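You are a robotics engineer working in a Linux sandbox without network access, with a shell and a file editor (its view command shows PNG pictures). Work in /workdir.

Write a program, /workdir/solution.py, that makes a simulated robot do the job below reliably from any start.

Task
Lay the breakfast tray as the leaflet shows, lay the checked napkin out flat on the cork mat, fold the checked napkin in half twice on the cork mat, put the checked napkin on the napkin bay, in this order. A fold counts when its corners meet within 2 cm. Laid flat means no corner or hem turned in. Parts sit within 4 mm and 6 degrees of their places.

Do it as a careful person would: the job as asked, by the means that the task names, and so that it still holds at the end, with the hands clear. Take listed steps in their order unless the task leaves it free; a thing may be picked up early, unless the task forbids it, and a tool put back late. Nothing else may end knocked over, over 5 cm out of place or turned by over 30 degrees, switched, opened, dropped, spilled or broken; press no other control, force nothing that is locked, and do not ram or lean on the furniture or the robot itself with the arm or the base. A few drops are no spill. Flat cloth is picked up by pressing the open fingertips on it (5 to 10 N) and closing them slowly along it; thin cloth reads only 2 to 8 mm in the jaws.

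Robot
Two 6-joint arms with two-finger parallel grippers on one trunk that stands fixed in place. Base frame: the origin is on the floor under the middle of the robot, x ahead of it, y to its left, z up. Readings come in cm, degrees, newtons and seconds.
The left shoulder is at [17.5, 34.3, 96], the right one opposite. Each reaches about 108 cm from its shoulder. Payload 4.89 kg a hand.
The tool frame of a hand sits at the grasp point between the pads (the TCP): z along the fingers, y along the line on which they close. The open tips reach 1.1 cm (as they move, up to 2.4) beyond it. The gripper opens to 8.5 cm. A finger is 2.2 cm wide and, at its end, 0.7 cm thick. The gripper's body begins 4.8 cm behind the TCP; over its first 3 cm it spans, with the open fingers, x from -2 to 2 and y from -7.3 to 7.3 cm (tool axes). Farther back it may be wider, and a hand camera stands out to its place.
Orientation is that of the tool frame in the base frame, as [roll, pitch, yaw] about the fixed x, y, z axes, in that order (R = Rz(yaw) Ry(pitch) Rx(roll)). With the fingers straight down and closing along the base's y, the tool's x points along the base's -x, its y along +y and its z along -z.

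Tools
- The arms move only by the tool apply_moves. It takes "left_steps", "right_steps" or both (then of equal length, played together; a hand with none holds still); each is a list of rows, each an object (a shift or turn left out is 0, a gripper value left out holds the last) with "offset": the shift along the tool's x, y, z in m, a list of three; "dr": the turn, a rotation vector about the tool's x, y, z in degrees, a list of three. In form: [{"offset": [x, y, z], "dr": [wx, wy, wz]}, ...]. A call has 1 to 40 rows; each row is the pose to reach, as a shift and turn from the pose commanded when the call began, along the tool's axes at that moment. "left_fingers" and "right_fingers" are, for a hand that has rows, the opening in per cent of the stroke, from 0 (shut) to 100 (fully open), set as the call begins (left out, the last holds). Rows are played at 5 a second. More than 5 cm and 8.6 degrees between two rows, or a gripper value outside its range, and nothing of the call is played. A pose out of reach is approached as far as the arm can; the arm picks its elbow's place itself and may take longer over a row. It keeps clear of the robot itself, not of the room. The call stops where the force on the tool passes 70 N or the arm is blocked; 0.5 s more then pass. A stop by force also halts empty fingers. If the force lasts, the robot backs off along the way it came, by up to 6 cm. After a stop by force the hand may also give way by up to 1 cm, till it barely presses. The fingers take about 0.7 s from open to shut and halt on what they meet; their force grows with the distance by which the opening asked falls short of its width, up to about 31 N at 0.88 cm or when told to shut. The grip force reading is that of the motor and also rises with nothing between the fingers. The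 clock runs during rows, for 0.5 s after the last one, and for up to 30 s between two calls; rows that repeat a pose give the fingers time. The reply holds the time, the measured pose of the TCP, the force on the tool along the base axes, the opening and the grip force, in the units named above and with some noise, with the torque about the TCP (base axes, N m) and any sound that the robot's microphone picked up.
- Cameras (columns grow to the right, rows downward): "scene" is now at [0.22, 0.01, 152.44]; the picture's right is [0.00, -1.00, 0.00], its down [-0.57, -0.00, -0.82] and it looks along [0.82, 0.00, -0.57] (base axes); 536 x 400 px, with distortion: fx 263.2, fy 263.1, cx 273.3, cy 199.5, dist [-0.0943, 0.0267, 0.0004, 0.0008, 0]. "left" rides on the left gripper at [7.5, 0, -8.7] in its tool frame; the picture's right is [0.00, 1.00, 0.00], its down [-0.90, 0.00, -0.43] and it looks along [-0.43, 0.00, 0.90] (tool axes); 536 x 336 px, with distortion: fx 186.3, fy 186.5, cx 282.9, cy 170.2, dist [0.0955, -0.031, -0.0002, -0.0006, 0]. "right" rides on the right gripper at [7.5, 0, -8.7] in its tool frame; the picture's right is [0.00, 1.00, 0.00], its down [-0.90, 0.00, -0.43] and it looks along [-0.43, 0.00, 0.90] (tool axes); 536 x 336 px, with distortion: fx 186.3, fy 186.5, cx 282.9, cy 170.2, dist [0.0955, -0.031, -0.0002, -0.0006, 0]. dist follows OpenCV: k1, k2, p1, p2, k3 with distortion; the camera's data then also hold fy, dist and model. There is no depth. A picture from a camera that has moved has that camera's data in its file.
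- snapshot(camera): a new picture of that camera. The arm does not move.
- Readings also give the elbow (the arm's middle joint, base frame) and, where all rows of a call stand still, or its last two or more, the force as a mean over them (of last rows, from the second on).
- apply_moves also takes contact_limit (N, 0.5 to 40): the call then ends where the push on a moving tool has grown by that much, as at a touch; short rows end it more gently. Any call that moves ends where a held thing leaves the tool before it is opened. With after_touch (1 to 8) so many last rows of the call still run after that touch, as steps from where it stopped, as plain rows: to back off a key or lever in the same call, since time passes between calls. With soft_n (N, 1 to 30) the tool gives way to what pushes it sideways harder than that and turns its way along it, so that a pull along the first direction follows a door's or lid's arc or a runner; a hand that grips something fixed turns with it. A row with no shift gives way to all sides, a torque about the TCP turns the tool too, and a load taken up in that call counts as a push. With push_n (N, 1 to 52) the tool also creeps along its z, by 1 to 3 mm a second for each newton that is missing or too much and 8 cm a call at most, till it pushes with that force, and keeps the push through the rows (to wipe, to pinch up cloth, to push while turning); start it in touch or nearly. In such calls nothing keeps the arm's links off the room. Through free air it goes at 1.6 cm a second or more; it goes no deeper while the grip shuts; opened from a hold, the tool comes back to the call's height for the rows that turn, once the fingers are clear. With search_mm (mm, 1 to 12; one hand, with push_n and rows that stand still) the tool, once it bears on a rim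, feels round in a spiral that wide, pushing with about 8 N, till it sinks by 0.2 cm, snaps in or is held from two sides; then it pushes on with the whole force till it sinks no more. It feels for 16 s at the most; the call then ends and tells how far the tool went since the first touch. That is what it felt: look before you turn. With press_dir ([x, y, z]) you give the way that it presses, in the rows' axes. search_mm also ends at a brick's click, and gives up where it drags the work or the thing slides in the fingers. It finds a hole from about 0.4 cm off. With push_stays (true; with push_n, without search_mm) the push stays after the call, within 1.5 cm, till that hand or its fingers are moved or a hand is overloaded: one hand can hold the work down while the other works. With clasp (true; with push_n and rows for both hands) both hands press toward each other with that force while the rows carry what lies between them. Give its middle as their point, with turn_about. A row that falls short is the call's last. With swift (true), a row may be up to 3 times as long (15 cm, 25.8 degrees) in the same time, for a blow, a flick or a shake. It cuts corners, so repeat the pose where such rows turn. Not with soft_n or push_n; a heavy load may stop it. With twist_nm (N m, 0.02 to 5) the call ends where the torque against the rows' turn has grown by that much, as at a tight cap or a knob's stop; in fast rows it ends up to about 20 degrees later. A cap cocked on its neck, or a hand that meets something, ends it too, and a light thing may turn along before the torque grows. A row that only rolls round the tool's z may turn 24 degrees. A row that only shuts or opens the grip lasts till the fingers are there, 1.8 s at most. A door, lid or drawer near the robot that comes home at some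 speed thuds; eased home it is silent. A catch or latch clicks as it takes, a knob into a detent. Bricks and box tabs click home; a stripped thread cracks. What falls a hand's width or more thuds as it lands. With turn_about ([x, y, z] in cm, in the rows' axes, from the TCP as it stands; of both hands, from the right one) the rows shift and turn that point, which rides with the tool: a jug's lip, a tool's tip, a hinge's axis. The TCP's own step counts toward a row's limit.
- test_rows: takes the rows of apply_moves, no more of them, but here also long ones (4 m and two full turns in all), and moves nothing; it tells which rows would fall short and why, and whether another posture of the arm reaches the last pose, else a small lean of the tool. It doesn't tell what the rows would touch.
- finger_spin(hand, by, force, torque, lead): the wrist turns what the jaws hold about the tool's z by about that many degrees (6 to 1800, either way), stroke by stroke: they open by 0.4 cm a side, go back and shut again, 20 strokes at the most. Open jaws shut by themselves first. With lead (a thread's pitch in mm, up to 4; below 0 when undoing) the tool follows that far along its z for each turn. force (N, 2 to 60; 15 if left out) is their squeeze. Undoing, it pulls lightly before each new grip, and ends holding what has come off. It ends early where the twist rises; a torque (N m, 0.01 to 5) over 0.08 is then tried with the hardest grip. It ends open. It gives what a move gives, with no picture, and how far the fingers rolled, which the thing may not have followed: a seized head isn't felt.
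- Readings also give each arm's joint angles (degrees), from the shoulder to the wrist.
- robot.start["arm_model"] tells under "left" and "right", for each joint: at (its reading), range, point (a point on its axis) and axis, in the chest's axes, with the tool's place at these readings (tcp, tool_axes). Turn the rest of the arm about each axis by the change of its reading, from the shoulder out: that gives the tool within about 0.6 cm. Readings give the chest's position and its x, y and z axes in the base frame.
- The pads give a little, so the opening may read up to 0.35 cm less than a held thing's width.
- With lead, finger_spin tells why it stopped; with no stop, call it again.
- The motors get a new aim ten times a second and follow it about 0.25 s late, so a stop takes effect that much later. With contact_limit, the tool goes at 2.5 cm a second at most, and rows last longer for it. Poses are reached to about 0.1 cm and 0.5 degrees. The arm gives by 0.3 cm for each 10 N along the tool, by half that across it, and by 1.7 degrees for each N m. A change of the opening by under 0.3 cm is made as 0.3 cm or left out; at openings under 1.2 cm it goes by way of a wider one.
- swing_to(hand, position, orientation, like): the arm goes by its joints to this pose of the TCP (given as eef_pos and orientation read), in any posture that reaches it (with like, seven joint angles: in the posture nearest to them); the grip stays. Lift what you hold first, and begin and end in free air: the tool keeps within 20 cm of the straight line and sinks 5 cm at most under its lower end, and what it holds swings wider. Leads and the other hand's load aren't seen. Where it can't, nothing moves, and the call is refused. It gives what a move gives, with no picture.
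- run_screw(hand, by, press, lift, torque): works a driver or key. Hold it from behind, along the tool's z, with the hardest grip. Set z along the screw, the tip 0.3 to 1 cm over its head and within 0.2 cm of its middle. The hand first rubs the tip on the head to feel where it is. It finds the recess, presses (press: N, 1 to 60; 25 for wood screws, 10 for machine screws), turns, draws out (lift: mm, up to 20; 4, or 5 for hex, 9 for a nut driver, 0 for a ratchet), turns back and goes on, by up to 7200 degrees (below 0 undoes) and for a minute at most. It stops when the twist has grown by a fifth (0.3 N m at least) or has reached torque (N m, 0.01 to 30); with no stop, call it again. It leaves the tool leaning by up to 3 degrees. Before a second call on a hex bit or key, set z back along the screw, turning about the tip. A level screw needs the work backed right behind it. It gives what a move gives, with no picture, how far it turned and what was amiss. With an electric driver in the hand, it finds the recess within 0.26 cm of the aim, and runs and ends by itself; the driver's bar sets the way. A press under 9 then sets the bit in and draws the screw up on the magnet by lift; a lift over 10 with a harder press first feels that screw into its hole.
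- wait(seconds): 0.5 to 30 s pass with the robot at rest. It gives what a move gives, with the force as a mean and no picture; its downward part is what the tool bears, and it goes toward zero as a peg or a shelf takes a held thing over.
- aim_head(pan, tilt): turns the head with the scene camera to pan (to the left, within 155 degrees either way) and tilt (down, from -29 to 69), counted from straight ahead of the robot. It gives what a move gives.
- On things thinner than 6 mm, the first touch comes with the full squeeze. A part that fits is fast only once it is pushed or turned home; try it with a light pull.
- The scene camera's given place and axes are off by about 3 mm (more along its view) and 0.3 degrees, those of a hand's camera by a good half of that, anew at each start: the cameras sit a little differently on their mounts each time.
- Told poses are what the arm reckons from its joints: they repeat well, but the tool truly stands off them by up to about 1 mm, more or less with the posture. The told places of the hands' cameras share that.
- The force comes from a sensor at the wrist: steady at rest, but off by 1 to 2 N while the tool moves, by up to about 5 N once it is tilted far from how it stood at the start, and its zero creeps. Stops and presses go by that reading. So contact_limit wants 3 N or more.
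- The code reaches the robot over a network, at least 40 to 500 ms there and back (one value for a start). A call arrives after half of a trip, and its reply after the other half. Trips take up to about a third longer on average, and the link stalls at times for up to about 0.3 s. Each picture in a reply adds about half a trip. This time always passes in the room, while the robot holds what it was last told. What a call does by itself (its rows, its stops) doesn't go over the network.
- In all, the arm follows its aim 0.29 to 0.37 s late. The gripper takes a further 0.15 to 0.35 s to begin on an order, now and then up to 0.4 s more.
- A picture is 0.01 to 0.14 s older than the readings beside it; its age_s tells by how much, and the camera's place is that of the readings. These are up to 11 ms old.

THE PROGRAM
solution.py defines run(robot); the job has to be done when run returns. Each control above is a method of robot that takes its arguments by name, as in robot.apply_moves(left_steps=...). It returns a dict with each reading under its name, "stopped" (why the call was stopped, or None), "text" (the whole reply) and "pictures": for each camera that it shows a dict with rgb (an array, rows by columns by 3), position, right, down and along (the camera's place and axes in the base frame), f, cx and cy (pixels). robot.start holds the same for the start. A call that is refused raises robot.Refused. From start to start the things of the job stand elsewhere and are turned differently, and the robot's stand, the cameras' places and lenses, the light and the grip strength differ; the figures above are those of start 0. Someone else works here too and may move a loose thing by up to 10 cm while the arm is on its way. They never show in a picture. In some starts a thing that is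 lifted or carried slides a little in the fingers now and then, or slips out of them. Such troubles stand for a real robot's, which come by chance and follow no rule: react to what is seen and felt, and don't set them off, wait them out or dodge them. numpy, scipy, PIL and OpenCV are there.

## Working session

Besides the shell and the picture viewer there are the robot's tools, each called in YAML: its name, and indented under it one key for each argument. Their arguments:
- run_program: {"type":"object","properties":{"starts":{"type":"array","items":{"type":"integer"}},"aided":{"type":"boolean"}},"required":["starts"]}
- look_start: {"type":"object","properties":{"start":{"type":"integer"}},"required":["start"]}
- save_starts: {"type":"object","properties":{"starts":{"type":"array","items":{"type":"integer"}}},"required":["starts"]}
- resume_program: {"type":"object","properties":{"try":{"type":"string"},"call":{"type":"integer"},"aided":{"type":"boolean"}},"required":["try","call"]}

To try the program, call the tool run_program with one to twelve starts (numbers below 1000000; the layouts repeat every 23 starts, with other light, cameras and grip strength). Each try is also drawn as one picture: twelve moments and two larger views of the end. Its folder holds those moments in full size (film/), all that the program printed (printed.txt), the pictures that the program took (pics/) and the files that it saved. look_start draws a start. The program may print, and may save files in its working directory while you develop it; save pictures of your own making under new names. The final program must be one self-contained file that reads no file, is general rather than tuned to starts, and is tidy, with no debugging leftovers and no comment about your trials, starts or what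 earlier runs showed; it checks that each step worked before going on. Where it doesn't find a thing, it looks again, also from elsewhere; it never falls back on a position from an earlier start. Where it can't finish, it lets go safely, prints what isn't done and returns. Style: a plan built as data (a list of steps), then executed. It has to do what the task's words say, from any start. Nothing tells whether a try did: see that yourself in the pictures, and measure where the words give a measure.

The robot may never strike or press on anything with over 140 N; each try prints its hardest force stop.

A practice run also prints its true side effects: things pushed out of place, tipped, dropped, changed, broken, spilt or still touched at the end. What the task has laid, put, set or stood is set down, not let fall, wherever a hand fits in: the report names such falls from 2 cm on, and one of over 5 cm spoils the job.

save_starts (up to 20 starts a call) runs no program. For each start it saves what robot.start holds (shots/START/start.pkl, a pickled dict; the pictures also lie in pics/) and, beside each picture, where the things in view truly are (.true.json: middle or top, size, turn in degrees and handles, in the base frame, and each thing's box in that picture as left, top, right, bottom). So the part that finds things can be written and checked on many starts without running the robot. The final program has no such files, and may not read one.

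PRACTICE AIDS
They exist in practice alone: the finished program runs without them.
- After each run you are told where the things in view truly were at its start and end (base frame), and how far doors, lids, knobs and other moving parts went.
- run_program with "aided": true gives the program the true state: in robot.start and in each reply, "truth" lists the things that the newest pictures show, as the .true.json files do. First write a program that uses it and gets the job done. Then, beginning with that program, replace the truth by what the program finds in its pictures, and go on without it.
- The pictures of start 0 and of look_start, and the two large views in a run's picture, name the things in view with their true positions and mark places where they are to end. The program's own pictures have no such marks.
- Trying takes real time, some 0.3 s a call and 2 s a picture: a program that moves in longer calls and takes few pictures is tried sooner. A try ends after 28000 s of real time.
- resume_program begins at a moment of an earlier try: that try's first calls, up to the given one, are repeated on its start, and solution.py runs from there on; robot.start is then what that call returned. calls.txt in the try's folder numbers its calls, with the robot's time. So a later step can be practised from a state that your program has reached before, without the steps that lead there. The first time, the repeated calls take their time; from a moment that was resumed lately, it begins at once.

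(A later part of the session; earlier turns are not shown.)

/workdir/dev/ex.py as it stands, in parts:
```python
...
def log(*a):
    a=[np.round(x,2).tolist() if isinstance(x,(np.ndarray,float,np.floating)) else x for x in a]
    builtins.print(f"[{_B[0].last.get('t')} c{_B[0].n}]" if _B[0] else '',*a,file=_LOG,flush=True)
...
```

run_program:
  starts: [0,1,2,3,4,5,6,7,8,9,10,11]
  aided: true

```text
start 0: the program ran to its end; ended at 320 s after 151 calls; force stops 1, the hardest at 70 N; side effects: none; picture: runs/032_start0/film.png
truly, at the start (base frame, cm): juice glass middle [98.5, 51.9, 78.2], turned -1.0 degrees; salt shaker middle [93.3, 45.5, 77.6], turned -1.0 degrees; marmalade pot middle [88.0, 52.3, 76.6], turned -1.0 degrees; egg cup middle [79.9, 51.8, 76.3], turned 94.0 degrees; marmalade pot lid middle [84.5, 45.3, 75.9], turned 177.0 degrees; boiled egg middle [70.9, 47.0, 77.5], turned -1.0 degrees; checked napkin middle [82.2, -10.0, 76.2], its own corners [[75.4, -9.8, 74.1], [85.2, -18.0, 74.3], [80.0, -14.5, 78.3], [72.6, -2.9, 74.1]], 19% lying open; cork mat top [85.0, -7.0, 74.0], turned -90.0 degrees; napkin bay top [76.6, 27.5, 74.6], turned -90.0 degrees
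truly, at the end (base frame, cm): juice glass middle [98.5, 51.9, 78.2], turned -1.0 degrees; salt shaker middle [93.3, 45.5, 77.6], turned -1.0 degrees; marmalade pot middle [88.0, 52.3, 76.6], turned -1.0 degrees; egg cup middle [79.9, 51.8, 76.3], turned 94.0 degrees; marmalade pot lid middle [84.5, 45.3, 75.9], turned 177.0 degrees; boiled egg middle [70.9, 47.0, 77.5], turned -1.0 degrees; checked napkin middle [76.6, 28.0, 75.2], its own corners [[84.3, 22.2, 75.2], [83.0, 21.3, 74.7], [82.7, 20.4, 75.0], [81.3, 18.2, 75.9]], 27% lying open; cork mat top [85.0, -7.0, 74.0], turned -90.0 degrees; napkin bay top [76.6, 27.5, 74.6], turned -90.0 degrees; breakfast tray middle [85.0, 27.5, 74.9], turned -90.0 degrees; crockery tray middle [84.9, 49.7, 75.0], turned -91.0 degrees; breakfast leaflet middle [118.5, 25.2, 87.3], turned -91.0 degrees

start 1: the program ran to its end; ended at 198 s after 98 calls; force stops 0; side effects: bt napkin is still touched; picture: runs/032_start1/film.png
truly, at the start (base frame, cm): juice glass middle [98.3, 45.7, 78.2], turned -14.0 degrees; salt shaker middle [91.9, 40.6, 77.6], turned -14.0 degrees; marmalade pot middle [88.2, 48.5, 76.6], turned -14.0 degrees; egg cup middle [78.4, 51.2, 76.3], turned -14.0 degrees; marmalade pot lid middle [78.3, 43.9, 75.8], turned 48.0 degrees; boiled egg middle [70.3, 47.1, 77.5], turned -14.0 degrees; checked napkin middle [89.4, -8.8, 75.8], its own corners [[84.2, -9.1, 74.1], [95.1, -15.8, 74.4], [87.2, -9.2, 78.3], [81.5, 0.1, 74.1]], 17% lying open; cork mat top [85.0, -12.0, 74.0], turned -90.0 degrees; napkin bay top [76.6, 22.5, 74.6], turned -90.0 degrees
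truly, at the end (base frame, cm): juice glass middle [98.3, 45.7, 78.2], turned -14.0 degrees; checked napkin middle [73.6, -13.9, 83.9], its own corners [[81.5, -16.0, 77.8], [80.5, -12.7, 77.7], [79.3, -13.3, 75.3], [81.0, -14.5, 77.1]], 7% lying open; cork mat top [85.0, -12.0, 74.0], turned -90.0 degrees; breakfast tray middle [85.0, 22.5, 74.9], turned -90.0 degrees
^^^^^^^^^^^^^^^^^^^^^^^^^^^^^^^^^^
  File "solution.py", line 986, in holding
    raise Trouble(f"the {hand} arm does not reach the napkin")
<run_path>.Trouble: the left arm does not reach the napkin

start 2: the program ran to its end; ended at 218 s after 112 calls; force stops 0; side effects: none; picture: runs/032_start2/film.png
truly, at the start (base frame, cm): juice glass middle [98.3, 52.0, 78.2], turned -5.0 degrees; salt shaker middle [92.7, 46.0, 77.6], turned -5.0 degrees; marmalade pot middle [87.9, 53.2, 76.6], turned -5.0 degrees; egg cup middle [77.7, 54.4, 76.3], turned -5.0 degrees; marmalade pot lid middle [78.9, 47.3, 75.8], turned 166.0 degrees; boiled egg middle [70.4, 49.1, 77.5], turned -5.0 degrees; checked napkin middle [81.3, -11.5, 76.0], its own corners [[75.5, -8.2, 74.1], [80.9, -20.1, 74.2], [77.2, -13.6, 78.2], [76.3, 0.2, 74.1]], 20% lying open; cork mat top [85.0, -7.0, 74.0], turned -90.0 degrees; napkin bay top [76.6, 27.5, 74.6], turned -90.0 degrees; crockery tray middle [84.6, 50.8, 75.0], turned -95.0 degrees; breakfast tray middle [85.0, 27.5, 74.9], turned -90.0 degrees
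truly, at the end (base frame, cm): juice glass middle [98.3, 52.0, 78.2], turned -5.0 degrees; salt shaker middle [92.7, 46.0, 77.6], turned -5.0 degrees; marmalade pot middle [87.9, 53.2, 76.6], turned -5.0 degrees; egg cup middle [77.7, 54.4, 76.3], turned -5.0 degrees; marmalade pot lid middle [78.9, 47.3, 75.8], turned 166.0 degrees; boiled egg middle [70.4, 49.1, 77.5], turned -5.0 degrees; checked napkin middle [77.0, 28.9, 75.1], its own corners [[78.0, 23.3, 75.0], [83.5, 20.4, 74.7], [81.0, 20.4, 75.3], [82.8, 21.8, 76.7]], 24% lying open; cork mat top [85.0, -7.0, 74.0], turned -90.0 degrees; napkin bay top [76.6, 27.5, 74.6], turned -90.0 degrees; breakfast tray middle [85.0, 27.5, 74.9], turned -90.0 degrees; crockery tray middle [84.6, 50.8, 75.0], turned -95.0 degrees; breakfast leaflet middle [120.7, 26.6, 87.3], turned -99.0 degrees

start 3: the program ran to its end; ended at 352 s after 174 calls; force stops 0; side effects: bt napkin is still touched; picture: runs/032_start3/film.png
truly, at the start (base frame, cm): juice glass middle [98.2, 40.7, 78.2], turned -2.0 degrees; salt shaker middle [93.0, 34.4, 77.6], turned -2.0 degrees; marmalade pot middle [87.7, 41.2, 76.6], turned -2.0 degrees; egg cup middle [80.7, 43.5, 76.3], turned 34.0 degrees; marmalade pot lid middle [82.0, 35.5, 75.8], turned -2.0 degrees; boiled egg middle [70.5, 36.1, 77.5], turned -2.0 degrees; checked napkin middle [89.6, -21.3, 76.0], its own corners [[84.6, -18.4, 74.1], [87.0, -31.7, 74.3], [88.9, -22.5, 81.1], [93.2, -10.5, 74.1]], 19% lying open; cork mat top [85.0, -17.0, 74.0], turned -90.0 degrees; napkin bay top [76.6, 17.5, 74.6], turned -90.0 degrees; breakfast tray middle [85.0, 17.5, 74.9], turned -90.0 degrees; crockery tray middle [84.6, 38.6, 75.0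], turned -92.0 degrees
truly, at the end (base frame, cm): juice glass middle [98.2, 40.7, 78.2], turned -2.0 degrees; checked napkin middle [84.0, -18.2, 80.7], its own corners [[81.4, -34.0, 74.8], [79.7, -3.5, 74.1], [87.0, -2.6, 74.6], [88.0, -32.3, 74.9]], 21% lying open; cork mat top [85.0, -17.0, 74.0], turned -90.0 degrees; breakfast tray middle [85.0, 17.5, 74.9], turned -90.0 degrees; breakfast leaflet middle [122.8, 17.1, 87.3], turned -74.0 degrees
^^^^^^^^^^^^^^^^^^^^^^^^^^^^^^^^^^^^^^^^^^^^^^^^^^^^^^^^^^^^^^^^^^^^^^^^^^^^^^^^^^^^^^^^^^^^^^^^
  File "solution.py", line 252, in move
    raise Trouble(stop)
<run_path>.Trouble: the arm fell short

start 4: the program ran to its end; ended at 236 s after 118 calls; force stops 0; side effects: none; picture: runs/032_start4/film.png
truly, at the start (base frame, cm): juice glass middle [98.1, 48.2, 78.2], turned 1.0 degrees; salt shaker middle [93.2, 41.6, 77.6], turned 1.0 degrees; marmalade pot middle [87.6, 48.2, 76.6], turned 1.0 degrees; egg cup middle [77.4, 48.4, 76.3], turned 1.0 degrees; marmalade pot lid middle [82.2, 42.2, 75.8], turned 1.0 degrees; boiled egg middle [70.7, 42.3, 77.5], turned 1.0 degrees; checked napkin middle [82.1, -15.5, 75.8], its own corners [[75.9, -15.2, 74.1], [84.4, -24.1, 74.2], [94.5, -18.2, 74.1], [78.9, -3.4, 74.1]], 26% lying open; cork mat top [85.0, -12.0, 74.0], turned -90.0 degrees; napkin bay top [76.6, 22.5, 74.6], turned -90.0 degrees
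truly, at the end (base frame, cm): juice glass middle [98.1, 48.2, 78.2], turned 1.0 degrees; salt shaker middle [93.2, 41.6, 77.6], turned 1.0 degrees; marmalade pot middle [87.6, 48.2, 76.6], turned 1.0 degrees; egg cup middle [77.4, 48.4, 76.3], turned 1.0 degrees; marmalade pot lid middle [82.2, 42.2, 75.8], turned 1.0 degrees; boiled egg middle [70.7, 42.3, 77.5], turned 1.0 degrees; checked napkin middle [76.3, 23.5, 75.2], its own corners [[83.3, 15.9, 74.7], [83.1, 17.4, 76.5], [82.6, 14.4, 74.8], [82.9, 15.6, 74.8]], 25% lying open; cork mat top [85.0, -12.0, 74.0], turned -90.0 degrees; napkin bay top [76.6, 22.5, 74.6], turned -90.0 degrees; breakfast tray middle [85.0, 22.5, 74.9], turned -90.0 degrees; crockery tray middle [84.7, 45.5, 75.0], turned -89.0 degrees; breakfast leaflet middle [121.8, 23.5, 87.3], turned -93.0 degrees

start 5: the program ran to its end; ended at 230 s after 98 calls; force stops 0; side effects: bt napkin is still touched; picture: runs/032_start5/film.png
truly, at the start (base frame, cm): juice glass middle [98.1, 51.6, 78.2], turned -3.0 degrees; salt shaker middle [92.7, 45.4, 77.6], turned -3.0 degrees; marmalade pot middle [87.6, 52.5, 76.6], turned -3.0 degrees; egg cup middle [77.4, 53.4, 76.3], turned -3.0 degrees; marmalade pot lid middle [82.2, 45.7, 75.9], turned -32.0 degrees; boiled egg middle [70.3, 47.8, 77.5], turned -4.0 degrees; checked napkin middle [86.0, -9.3, 76.0], its own corners [[79.9, -6.3, 74.1], [86.5, -18.1, 74.2], [86.1, -10.1, 80.0], [81.4, 2.1, 74.1]], 20% lying open; cork mat top [85.0, -7.0, 74.0], turned -90.0 degrees; napkin bay top [76.6, 27.5, 74.6], turned -90.0 degrees; crockery tray middle [84.4, 49.9, 75.0], turned -94.0 degrees; breakfast tray middle [85.0, 27.5, 74.9], turned -90.0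 degrees
truly, at the end (base frame, cm): checked napkin middle [74.2, -9.0, 83.7], its own corners [[81.5, -11.0, 77.9], [82.1, -7.2, 78.2], [79.9, -9.3, 76.7], [79.6, -10.3, 77.5]], 6% lying open; cork mat top [85.0, -7.0, 74.0], turned -90.0 degrees; breakfast tray middle [85.0, 27.5, 74.9], turned -90.0 degrees
^^^^^^^^^^^^^^^^^^^^^^^^^^^^^^^^^^
  File "solution.py", line 986, in holding
    raise Trouble(f"the {hand} arm does not reach the napkin")
<run_path>.Trouble: the left arm does not reach the napkin

start 6: the program ran to its end; ended at 274 s after 128 calls; force stops 0; side effects: none; picture: runs/032_start6/film.png
truly, at the start (base frame, cm): juice glass middle [102.6, 48.8, 78.2], turned 6.0 degrees; salt shaker middle [98.3, 41.8, 77.6], turned 6.0 degrees; marmalade pot middle [92.1, 47.9, 76.6], turned 6.0 degrees; egg cup middle [82.0, 47.1, 76.3], turned 6.0 degrees; marmalade pot lid middle [87.3, 41.4, 75.8], turned 6.0 degrees; boiled egg middle [75.8, 40.4, 77.5], turned 6.0 degrees; checked napkin middle [87.2, -10.1, 75.9], its own corners [[80.8, -7.4, 74.1], [88.0, -18.9, 74.3], [84.6, -14.7, 78.1], [81.0, 1.2, 74.1]], 20% lying open; napkin bay top [81.6, 22.5, 74.6], turned -90.0 degrees
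truly, at the end (base frame, cm): juice glass middle [102.6, 48.8, 78.2], turned 6.0 degrees; checked napkin middle [88.5, -14.2, 74.2], its own corners [[104.2, -0.8, 75.5], [74.6, 1.4, 74.1], [72.0, -29.7, 74.3], [101.7, -28.0, 74.9]], 94% lying open; cork mat top [90.0, -12.0, 74.0], turned -90.0 degrees; napkin bay top [81.6, 22.5, 74.6], turned -90.0 degrees; breakfast tray middle [90.0, 22.5, 74.9], turned -90.0 degrees; breakfast leaflet middle [124.4, 9.8, 87.3], turned -98.0 degrees; crockery tray middle [89.4, 44.9, 75.0], turned -84.0 degrees
rep('FLAT',[])
    ~~~~~~~~~~~~~~~~~~~~~^^
  File "solution.py", line 970, in spread
    raise Trouble("the napkin does not come to lie flat")
<run_path>.Trouble: the napkin does not come to lie flat

start 7: the program ran to its end; ended at 171 s after 76 calls; force stops 0; side effects: bt napkin is still touched; picture: runs/032_start7/film.png
truly, at the start (base frame, cm): juice glass middle [100.3, 40.7, 78.2], turned -10.0 degrees; salt shaker middle [94.3, 35.2, 77.6], turned -10.0 degrees; marmalade pot middle [90.0, 42.7, 76.6], turned -10.0 degrees; egg cup middle [80.0, 44.8, 76.3], turned -10.0 degrees; marmalade pot lid middle [83.6, 37.9, 75.8], turned -10.0 degrees; boiled egg middle [72.3, 40.0, 77.5], turned -10.0 degrees; checked napkin middle [92.3, -18.9, 76.2], its own corners [[86.8, -18.8, 74.1], [96.8, -26.9, 74.4], [91.0, -24.7, 77.2], [86.3, -8.1, 74.1]], 18% lying open; cork mat top [85.0, -17.0, 74.0], turned -90.0 degrees; napkin bay top [76.6, 17.5, 74.6], turned -90.0 degrees
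truly, at the end (base frame, cm): juice glass middle [100.3, 40.7, 78.2], turned -10.0 degrees; checked napkin middle [84.4, -18.2, 80.7], its own corners [[87.2, -32.6, 74.9], [88.5, -3.1, 74.9], [82.3, -2.7, 74.1], [84.3, -33.4, 74.5]], 18% lying open; cork mat top [85.0, -17.0, 74.0], turned -90.0 degrees; breakfast tray middle [85.0, 17.5, 74.9], turned -90.0 degrees; breakfast leaflet middle [123.5, 4.5, 87.3], turned -70.0 degrees
^^^^^^^^^^^^^^^^^^^^^^^^^^^^^^^^^^^^^^^^^^^^^^^^^^^^^^^^^^^^^^^^^^^^^^^^^^^^^^^^^^^^^^^^^^^^^^^^
  File "solution.py", line 252, in move
    raise Trouble(stop)
<run_path>.Trouble: the arm fell short

start 8: the program ran to its end; ended at 270 s after 118 calls; force stops 0; side effects: none; picture: runs/032_start8/film.png
truly, at the start (base frame, cm): juice glass middle [98.4, 44.1, 78.2], turned -2.0 degrees; salt shaker middle [93.2, 37.8, 77.6], turned -2.0 degrees; marmalade pot middle [87.9, 44.7, 76.6], turned -2.0 degrees; egg cup middle [77.7, 45.3, 76.3], turned -2.0 degrees; marmalade pot lid middle [77.6, 38.3, 75.8], turned -101.0 degrees; boiled egg middle [70.8, 39.5, 77.5], turned -2.0 degrees; checked napkin middle [91.2, -9.9, 76.0], its own corners [[84.8, -6.7, 74.1], [91.5, -18.5, 74.2], [102.7, -15.4, 74.1], [87.1, 2.2, 74.1]], 26% lying open; cork mat top [85.0, -12.0, 74.0], turned -90.0 degrees; napkin bay top [76.6, 22.5, 74.6], turned -90.0 degrees
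truly, at the end (base frame, cm): juice glass middle [98.4, 44.1, 78.2], turned -2.0 degrees; salt shaker middle [93.2, 37.8, 77.6], turned -2.0 degrees; marmalade pot middle [87.9, 44.7, 76.6], turned -2.0 degrees; egg cup middle [77.7, 45.3, 76.3], turned -2.0 degrees; marmalade pot lid middle [77.6, 38.3, 75.8], turned -101.0 degrees; boiled egg middle [70.8, 39.5, 77.5], turned -2.0 degrees; checked napkin middle [76.5, 22.5, 75.4], its own corners [[77.8, 15.9, 75.7], [82.6, 16.8, 75.8], [80.5, 11.4, 75.8], [81.7, 13.6, 74.7]], 25% lying open; cork mat top [85.0, -12.0, 74.0], turned -90.0 degrees; napkin bay top [76.6, 22.5, 74.6], turned -90.0 degrees; breakfast tray middle [85.0, 22.5, 74.9], turned -90.0 degrees; crockery tray middle [84.8, 42.1, 75.0], turned -92.0 degrees; breakfast leaflet middle [118.7, 26.7, 87.3], turned -83.0 degrees

start 9: the program ran to its end; ended at 233 s after 98 calls; force stops 0; side effects: bt napkin is still touched; picture: runs/032_start9/film.png
truly, at the start (base frame, cm): juice glass middle [97.6, 51.4, 78.2], turned -13.0 degrees; salt shaker middle [91.2, 46.2, 77.6], turned -13.0 degrees; marmalade pot middle [87.4, 54.0, 76.6], turned -13.0 degrees; egg cup middle [79.3, 56.4, 76.3], turned -4.0 degrees; marmalade pot lid middle [80.7, 49.5, 75.8], turned -13.0 degrees; boiled egg middle [69.6, 52.4, 77.5], turned -13.0 degrees; checked napkin middle [83.7, 0.1, 76.0], its own corners [[78.2, 2.0, 74.1], [83.0, -9.4, 74.3], [80.9, -2.1, 79.2], [81.6, 12.4, 74.1]], 18% lying open; cork mat top [85.0, -7.0, 74.0], turned -90.0 degrees; napkin bay top [76.6, 27.5, 74.6], turned -90.0 degrees; breakfast tray middle [85.0, 27.5, 74.9], turned -90.0 degrees; crockery tray middle [83.9, 52.1, 75.0],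 turned -103.0 degrees
truly, at the end (base frame, cm): juice glass middle [97.6, 51.4, 78.2], turned -13.0 degrees; boiled egg middle [69.6, 52.4, 77.5], turned -13.0 degrees; checked napkin middle [74.1, -8.9, 83.4], its own corners [[80.9, -10.7, 77.2], [81.6, -6.8, 77.6], [83.0, -8.9, 76.9], [79.3, -10.5, 75.8]], 6% lying open; cork mat top [85.0, -7.0, 74.0], turned -90.0 degrees; napkin bay top [76.6, 27.5, 74.6], turned -90.0 degrees; breakfast tray middle [85.0, 27.5, 74.9], turned -90.0 degrees
^^^^^^^^^^^^^^^^^^^^^^^^^^^^^^^^^^
  File "solution.py", line 986, in holding
    raise Trouble(f"the {hand} arm does not reach the napkin")
<run_path>.Trouble: the left arm does not reach the napkin

start 10: the program ran to its end; ended at 59 s after 41 calls; force stops 0; side effects: none; picture: runs/032_start10/film.png
truly, at the start (base frame, cm): juice glass middle [97.9, 51.8, 78.2], turned -2.0 degrees; salt shaker middle [92.7, 45.5, 77.6], turned -2.0 degrees; marmalade pot middle [87.4, 52.3, 76.6], turned -2.0 degrees; egg cup middle [79.7, 54.7, 76.3], turned -128.0 degrees; marmalade pot lid middle [81.7, 46.6, 75.8], turned -2.0 degrees; boiled egg middle [70.2, 47.2, 77.5], turned -2.0 degrees; checked napkin middle [81.5, -1.9, 76.1], its own corners [[76.6, 2.0, 74.1], [81.9, -10.4, 74.2], [79.0, -3.0, 79.6], [78.6, 9.5, 74.1]], 17% lying open; cork mat top [85.0, -7.0, 74.0], turned -90.0 degrees; napkin bay top [76.6, 27.5, 74.6], turned -90.0 degrees
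truly, at the end (base frame, cm): juice glass middle [97.9, 51.8, 78.2], turned -2.0 degrees; salt shaker middle [92.7, 45.5, 77.6], turned -2.0 degrees; marmalade pot middle [87.4, 52.3, 76.6], turned -2.0 degrees; egg cup middle [79.7, 54.7, 76.3], turned -128.0 degrees; marmalade pot lid middle [81.7, 46.6, 75.8], turned -2.0 degrees; boiled egg middle [70.2, 47.2, 77.5], turned -2.0 degrees; checked napkin middle [81.5, -1.9, 76.1], its own corners [[76.6, 2.0, 74.1], [81.9, -10.4, 74.2], [79.0, -3.0, 79.6], [78.6, 9.5, 74.1]], 17% lying open; cork mat top [85.0, -7.0, 74.0], turned -90.0 degrees; napkin bay top [76.6, 27.5, 74.6], turned -90.0 degrees; breakfast tray middle [85.0, 27.5, 74.9], turned -90.0 degrees
rep('FLAT',[])
    ~~~~~~~~~~~~~~~~~~~~~^^
  File "solution.py", line 970, in spread
    raise Trouble("the napkin does not come to lie flat")
<run_path>.Trouble: the napkin does not come to lie flat

start 11: the program ran to its end; ended at 286 s after 141 calls; force stops 0; side effects: bt napkin is still touched; picture: runs/032_start11/film.png
truly, at the start (base frame, cm): juice glass middle [97.5, 46.0, 78.2], turned 0.0 degrees; salt shaker middle [92.5, 39.5, 77.6], turned 0.0 degrees; marmalade pot middle [87.0, 46.2, 76.6], turned 0.0 degrees; egg cup middle [76.8, 46.5, 76.3], turned 0.0 degrees; marmalade pot lid middle [84.6, 39.7, 75.8], turned -177.0 degrees; boiled egg middle [70.0, 40.5, 77.5], turned 0.0 degrees; checked napkin middle [89.7, -10.0, 76.1], its own corners [[84.1, -10.3, 74.1], [93.7, -17.2, 74.3], [87.4, -14.0, 78.7], [81.4, -1.3, 74.1]], 17% lying open; cork mat top [85.0, -12.0, 74.0], turned -90.0 degrees; napkin bay top [76.6, 22.5, 74.6], turned -90.0 degrees
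truly, at the end (base frame, cm): checked napkin middle [74.3, -14.0, 83.9], its own corners [[81.7, -13.0, 77.2], [80.8, -11.1, 77.9], [82.7, -15.1, 77.6], [82.3, -14.6, 77.3]], 6% lying open; cork mat top [85.0, -12.0, 74.0], turned -90.0 degrees; breakfast tray middle [85.0, 22.5, 74.9], turned -90.0 degrees
^^^^^^^^^^^^^^^^^^^^^^^^^^^^^^^^^^
  File "solution.py", line 986, in holding
    raise Trouble(f"the {hand} arm does not reach the napkin")
<run_path>.Trouble: the left arm does not reach the napkin
```

```bash
cd /workdir/dev; cat > sm.sh <<'E'
#!/bin/bash
# sm.sh run pattern starts... : filtered log
r=$1; p=$2; shift; shift
for s in "$@"; do echo "== $s"; grep -E "$p" /workdir/runs/${r}_start$s/log.txt | sed -E 's/ F\[[^]]*\]//g; s/np\.float64\(([^)]*)\)/\1/g; s/,-?[0-9.]+,-?[0-9.]+,-?[0-9.]+\] g/] g/g; s/, /,/g' | cut -c1-${W:-200}; done
E
chmod +x sm.sh; W=130 ./sm.sh 032 'variant|survey|TROUBLE|FLAT|SHORT|stop:.*(70|left the)' 0 1 2 3 4 5 6 7 8 9 10 11
```

```text
== 0
[0.0 c1] variant /workdir/runs/032_start0 0 two 0 across 0
[3.3 c3] survey 187:  [[75.4,-9.8,74.1],[85.2,-18.0,74.3],[80.0,-14.5,78.3],[72.6,-2.9,74.1]] 0.19
[57.8 c29] survey 750:  [[69.6,-16.7,74.1],[81.6,11.8,74.1],[87.4,-0.3,74.1],[96.0,-26.7,75.3]] 0.75
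[77.1 c38]    stop: stopped in row 1 (right hand): the held thing left the tool; the commanded pose is now the measured one
[77.1 c38] TROUBLE the fingers did not catch the cloth
[90.0 c43] survey 754:  [[70.0,-15.7,75.2],[81.3,10.5,74.1],[87.3,-0.2,74.1],[95.3,-26.5,75.2]] 0.75
[100.8 c50]    stop: stopped in row 2 (right hand): the force on the tool passed its limit at 70 N (the readings are from after th
[144.0 c69] survey 760:  [[70.3,-15.5,74.9],[81.7,12.4,74.1],[88.9,2.4,74.1],[96.2,-24.6,75.5]] 0.76
[186.8 c87] survey 973:  [[97.1,-24.5,74.8],[97.1,4.4,75.3],[67.2,7.2,74.1],[66.2,-24.0,74.1]] 0.98
[217.3 c103] FLAT:  [[97.2,-24.6,74.7],[98.3,5.7,75.0],[67.3,7.3,74.1],[66.4,-23.9,74.1]] 0.98
[220.2 c105] survey 978:  [[97.2,-24.6,74.7],[98.3,5.7,75.0],[67.3,7.3,74.1],[66.4,-23.9,74.1]] 0.98
[256.6 c121] survey 499:  [[81.2,-22.3,75.4],[80.7,8.2,75.1],[81.2,8.2,74.1],[79.5,-22.4,75.3]] 0.5
== 1
[0.0 c1] variant /workdir/runs/032_start1 1 two 1 across 0
[3.3 c3] survey 167:  [[84.2,-9.1,74.1],[95.1,-15.8,74.4],[87.2,-9.2,78.3],[81.5,0.1,74.1]] 0.17
[57.4 c29] survey 774:  [[68.5,-20.9,74.1],[81.7,7.5,74.1],[90.0,-4.0,74.1],[94.8,-26.6,76.1]] 0.76
[97.8 c47] survey 986:  [[97.1,-29.7,74.7],[96.6,-0.5,75.1],[66.3,1.1,74.1],[67.2,-29.2,74.8]] 0.99
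[137.9 c70] FLAT:  [[97.1,-29.7,74.7],[97.5,0.3,75.1],[66.3,1.1,74.1],[66.4,-30.0,74.8]] 0.99
[140.8 c72] survey 988:  [[97.1,-29.7,74.7],[97.5,0.3,75.1],[66.3,1.1,74.1],[66.4,-30.0,74.8]] 0.99
[174.8 c88] survey 503:  [[81.0,-27.4,75.1],[80.5,2.8,75.0],[79.2,4.6,74.1],[81.4,-26.7,74.1]] 0.5
== 2
[0.0 c1] variant /workdir/runs/032_start2 2 two 0 across 1
[2.6 c3] survey 204:  [[75.5,-8.2,74.1],[80.9,-20.1,74.2],[77.2,-13.6,78.2],[76.3,0.2,74.1]] 0.2
[54.6 c29] survey 769:  [[69.1,-16.3,74.1],[81.1,12.4,74.1],[88.1,1.5,74.1],[95.5,-25.2,75.3]] 0.76
[96.3 c47] survey 994:  [[97.7,-24.8,75.1],[96.0,3.8,75.2],[66.1,4.6,74.1],[67.0,-26.6,74.1]] 0.98
[125.6 c63] FLAT:  [[98.0,-24.6,75.1],[97.5,5.2,75.4],[66.4,4.9,74.1],[67.3,-26.3,74.1]] 0.99
[128.4 c65] survey 997:  [[98.0,-24.6,75.1],[97.5,5.2,75.4],[66.4,4.9,74.1],[67.3,-26.3,74.1]] 0.99
[163.6 c81] survey 501:  [[80.9,-22.1,74.5],[80.6,8.0,74.9],[76.0,8.7,74.1],[78.5,-20.6,74.3]] 0.5
== 3
[0.0 c1] variant /workdir/runs/032_start3 3 two 1 across 1
[2.5 c3] survey 193:  [[84.6,-18.4,74.1],[87.0,-31.7,74.3],[88.9,-22.5,81.1],[93.2,-10.5,74.1]] 0.19
[89.4 c44] survey 366:  [[97.5,-33.5,75.1],[93.8,-3.8,74.3],[81.0,-2.4,74.2],[95.4,-6.3,76.5]] 0.37
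[134.4 c67]    stop: stopped in row 1 (right hand): the held thing left the tool; the commanded pose is now the measured one
[134.4 c67] TROUBLE the fingers did not catch the cloth
[141.8 c71] survey 355:  [[58.8,-24.2,72.9],[71.7,-16.3,74.1],[95.6,-35.8,74.1],[70.7,-30.4,74.5]] 0.4
[258.1 c127] survey 888:  [[96.6,-31.5,75.5],[96.8,-4.7,74.8],[65.7,-4.1,74.1],[68.9,-35.3,74.1]] 0.9
[260.1 c129] survey 889:  [[96.6,-31.5,75.5],[96.8,-4.7,74.8],[65.7,-4.1,74.1],[68.9,-35.3,74.1]] 0.9
[302.3 c147] survey 967:  [[66.2,-34.4,74.7],[67.2,-3.5,74.5],[97.0,-4.4,75.2],[95.9,-33.1,75.1]] 0.98
[332.5 c163] FLAT:  [[66.2,-34.4,74.7],[67.2,-3.5,74.5],[97.0,-4.4,75.2],[97.0,-34.2,75.5]] 0.99
[335.4 c165] survey 967:  [[66.2,-34.4,74.7],[67.2,-3.5,74.5],[97.0,-4.4,75.2],[97.0,-34.2,75.5]] 0.99
[351.7 c174]    SHORT {'left': ([86.0,-3.7,92.6,-90.0,0.0,0.0],[83.9,-4.8,89.5,-90.8,0.2,-0.3]),'right': ([86.0,-30.3,92.6,90.0,0.
== 4
[0.0 c1] variant /workdir/runs/032_start4 4 two 0 across 0
[3.4 c3] survey 250:  [[75.9,-15.2,74.1],[84.4,-24.1,74.2],[94.5,-18.2,74.1],[78.9,-3.4,74.1]] 0.26
[58.7 c29] survey 742:  [[83.4,7.8,74.7],[70.7,-20.5,74.4],[97.4,-33.1,74.9],[88.5,-5.0,74.2]] 0.75
[99.8 c47] survey 971:  [[97.2,-0.6,75.7],[95.7,-28.3,75.2],[66.7,-30.2,74.5],[66.6,1.1,74.4]] 0.97
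[139.4 c70] FLAT:  [[97.9,0.9,74.9],[97.0,-29.5,75.3],[66.7,-30.2,74.5],[66.6,1.1,74.4]] 0.98
[142.2 c72] survey 973:  [[97.9,0.9,74.9],[97.0,-29.5,75.3],[66.7,-30.2,74.5],[66.6,1.1,74.4]] 0.98
[179.0 c88] survey 500:  [[81.3,3.1,75.3],[80.7,-27.5,75.3],[80.5,-28.5,74.1],[81.2,2.8,74.1]] 0.5
== 5
[0.0 c1] variant /workdir/runs/032_start5 5 two 1 across 0
[3.0 c3] survey 209:  [[79.9,-6.3,74.1],[86.5,-18.1,74.2],[86.1,-10.1,80.0],[81.4,2.1,74.1]] 0.2
[64.6 c29] survey 790:  [[69.0,-19.0,74.1],[77.9,11.0,74.1],[88.6,1.0,74.1],[96.1,-25.5,74.7]] 0.79
[114.6 c47] survey 970:  [[96.3,-24.6,75.3],[96.7,3.0,74.8],[66.7,5.5,74.1],[66.2,-25.7,74.1]] 0.97
[159.8 c70] FLAT:  [[96.8,-25.6,75.2],[97.7,4.1,75.2],[66.7,5.5,74.1],[66.2,-25.7,74.1]] 0.98
[163.2 c72] survey 979:  [[96.8,-25.6,75.2],[97.7,4.1,75.2],[66.7,5.5,74.1],[66.2,-25.7,74.1]] 0.98
[204.2 c88] survey 487:  [[80.9,-21.9,75.1],[80.8,7.6,75.1],[78.5,8.5,74.1],[79.0,-20.7,74.1]] 0.49
== 6
[0.0 c1] variant /workdir/runs/032_start6 6 two 0 across 1
[3.6 c3] survey 200:  [[80.8,-7.4,74.1],[88.0,-18.9,74.3],[84.6,-14.7,78.1],[81.0,1.2,74.1]] 0.2
[88.0 c44] survey 933:  [[102.5,-3.1,74.3],[102.0,-25.8,75.0],[72.0,-26.0,74.2],[73.4,5.4,74.1]] 0.93
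[89.9 c46] survey 935:  [[102.5,-3.1,74.3],[102.0,-25.8,75.0],[72.0,-26.0,74.2],[73.4,5.4,74.1]] 0.93
[113.0 c56]    stop: stopped in row 9 (right hand): the held thing left the tool; the commanded pose is now the measured one
[113.0 c56] TROUBLE stopped in row 9 (right hand): the held thing left the tool; the commanded pose is now the measured one
[131.6 c64] survey 322:  [[75.5,-1.6,74.1],[86.9,-15.2,74.5],[69.7,-18.3,74.1],[93.3,-18.7,75.0]] 0.33
[220.8 c105] survey 576:  [[100.7,5.6,74.1],[89.3,-16.2,74.1],[101.1,-39.2,74.2],[79.5,-17.5,74.1]] 0.61
[262.6 c123] survey 941:  [[104.2,-0.8,75.5],[74.6,1.4,74.1],[72.0,-29.7,74.3],[101.7,-28.0,74.9]] 0.94
[269.4 c126] TROUBLE no hand reaches a turned corner of the napkin
    Spreading(b,t).spread(); rep('FLAT',[])
== 7
[0.0 c1] variant /workdir/runs/032_start7 7 two 1 across 1
[3.2 c3] survey 184:  [[86.8,-18.8,74.1],[96.8,-26.9,74.4],[91.0,-24.7,77.2],[86.3,-8.1,74.1]] 0.18
[63.3 c29] survey 842:  [[68.5,-28.8,74.1],[77.1,1.4,74.1],[91.2,-8.1,74.1],[97.5,-36.0,74.9]] 0.85
[106.3 c47] survey 977:  [[96.5,-33.7,75.6],[96.5,-5.4,75.1],[66.3,-3.8,74.1],[66.2,-34.9,74.1]] 0.98
[148.5 c65] FLAT:  [[96.9,-34.0,75.2],[97.8,-4.2,75.0],[66.4,-3.7,74.1],[66.3,-34.8,74.1]] 0.98
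[151.7 c67] survey 976:  [[96.9,-34.0,75.2],[97.8,-4.2,75.0],[66.4,-3.7,74.1],[66.3,-34.8,74.1]] 0.98
[170.7 c76]    SHORT {'left': ([86.0,-3.7,92.6,-90.0,0.0,0.0],[83.8,-4.9,89.6,-90.4,0.4,0.1]),'right': ([86.0,-30.3,92.6,90.0,0.0,
== 8
[0.0 c1] variant /workdir/runs/032_start8 8 two 0 across 0
[3.7 c3] survey 250:  [[84.8,-6.7,74.1],[91.5,-18.5,74.2],[102.7,-15.4,74.1],[87.1,2.2,74.1]] 0.26
[67.3 c29] survey 744:  [[83.4,8.0,74.1],[69.9,-19.9,74.3],[95.8,-32.6,74.6],[89.0,-5.1,74.8]] 0.75
[115.1 c47] survey 958:  [[96.9,-0.9,75.3],[95.7,-28.8,75.0],[66.6,-29.8,75.1],[66.5,0.8,74.5]] 0.97
[161.4 c70] FLAT:  [[97.5,0.2,75.2],[95.7,-28.8,75.1],[66.1,-29.9,75.2],[66.5,0.8,74.5]] 0.97
[164.9 c72] survey 961:  [[97.5,0.2,75.2],[95.7,-28.8,75.1],[66.1,-29.9,75.2],[66.5,0.8,74.5]] 0.97
[205.2 c88] survey 494:  [[81.3,3.3,75.4],[80.2,-26.4,75.3],[80.7,-28.0,74.1],[81.2,2.8,74.1]] 0.51
== 9
[0.0 c1] variant /workdir/runs/032_start9 9 two 1 across 0
[3.2 c3] survey 179:  [[78.2,2.0,74.1],[83.0,-9.4,74.3],[80.9,-2.1,79.2],[81.6,12.4,74.1]] 0.18
[64.0 c29] survey 731:  [[70.5,-16.2,74.1],[83.9,11.9,74.1],[87.2,-1.4,74.1],[96.9,-27.8,75.8]] 0.73
[115.0 c47] survey 968:  [[96.3,-23.2,75.4],[96.0,3.9,75.3],[66.1,6.2,74.1],[66.4,-25.2,74.1]] 0.97
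[161.6 c70] FLAT:  [[97.1,-24.3,75.0],[97.3,5.8,75.3],[66.1,6.2,74.1],[66.4,-25.2,74.1]] 0.98
[165.0 c72] survey 977:  [[97.1,-24.3,75.0],[97.3,5.8,75.3],[66.1,6.2,74.1],[66.4,-25.2,74.1]] 0.98
[206.8 c88] survey 489:  [[80.8,-21.0,75.8],[79.9,8.8,75.5],[81.1,9.3,74.1],[80.4,-21.8,75.5]] 0.49
== 10
[0.0 c1] variant /workdir/runs/032_start10 10 two 0 across 1
[2.6 c3] survey 174:  [[76.6,2.0,74.1],[81.9,-10.4,74.2],[79.0,-3.0,79.6],[78.6,9.5,74.1]] 0.17
[7.6 c7] TROUBLE the napkin is no longer where it was seen
[14.2 c11] survey 175:  [[76.6,2.0,74.1],[81.9,-10.4,74.2],[79.0,-3.0,79.6],[78.6,9.5,74.1]] 0.17
[19.0 c15] TROUBLE the napkin is no longer where it was seen
[25.6 c19] survey 175:  [[76.6,2.0,74.1],[81.9,-10.4,74.2],[79.0,-3.0,79.6],[78.6,9.5,74.1]] 0.17
[30.6 c23] TROUBLE the napkin is no longer where it was seen
[37.5 c27] survey 175:  [[76.6,2.0,74.1],[81.9,-10.4,74.2],[79.0,-3.0,79.6],[78.6,9.5,74.1]] 0.17
[42.4 c31] TROUBLE the napkin is no longer where it was seen
[49.0 c35] survey 175:  [[76.6,2.0,74.1],[81.9,-10.4,74.2],[79.0,-3.0,79.6],[78.6,9.5,74.1]] 0.17
[53.9 c39] TROUBLE the napkin is no longer where it was seen
    Spreading(b,t).spread(); rep('FLAT',[])
== 11
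[0.0 c1] variant /workdir/runs/032_start11 11 two 1 across 1
[3.2 c3] survey 175:  [[84.1,-10.3,74.1],[93.7,-17.2,74.3],[87.4,-14.0,78.7],[81.4,-1.3,74.1]] 0.17
[87.8 c44] survey 729:  [[88.4,-5.9,74.1],[96.2,-33.4,74.9],[69.8,-20.5,74.2],[85.8,-0.9,74.1]] 0.73
[141.4 c70] survey 947:  [[97.3,-0.3,75.4],[66.6,-3.9,74.1],[71.4,-34.7,74.1],[94.9,-25.2,74.6]] 0.96
[143.1 c72] survey 947:  [[97.3,-0.3,75.4],[66.6,-3.9,74.1],[71.4,-34.7,74.1],[94.9,-25.2,74.6]] 0.96
[187.8 c90] survey 957:  [[67.4,-0.5,74.6],[97.2,-1.4,75.3],[97.9,-29.4,75.2],[67.9,-31.5,74.4]] 0.97
[226.4 c113] FLAT:  [[67.4,-0.6,74.6],[98.3,-0.4,75.3],[98.7,-30.6,74.8],[67.9,-31.5,74.4]] 0.98
[229.1 c115] survey 969:  [[67.4,-0.6,74.6],[98.3,-0.4,75.3],[98.7,-30.6,74.8],[67.9,-31.5,74.4]] 0.98
[261.2 c131] survey 495:  [[81.2,3.1,74.1],[81.0,2.8,75.6],[81.3,-27.6,74.3],[80.9,-27.8,74.1]] 0.5
```

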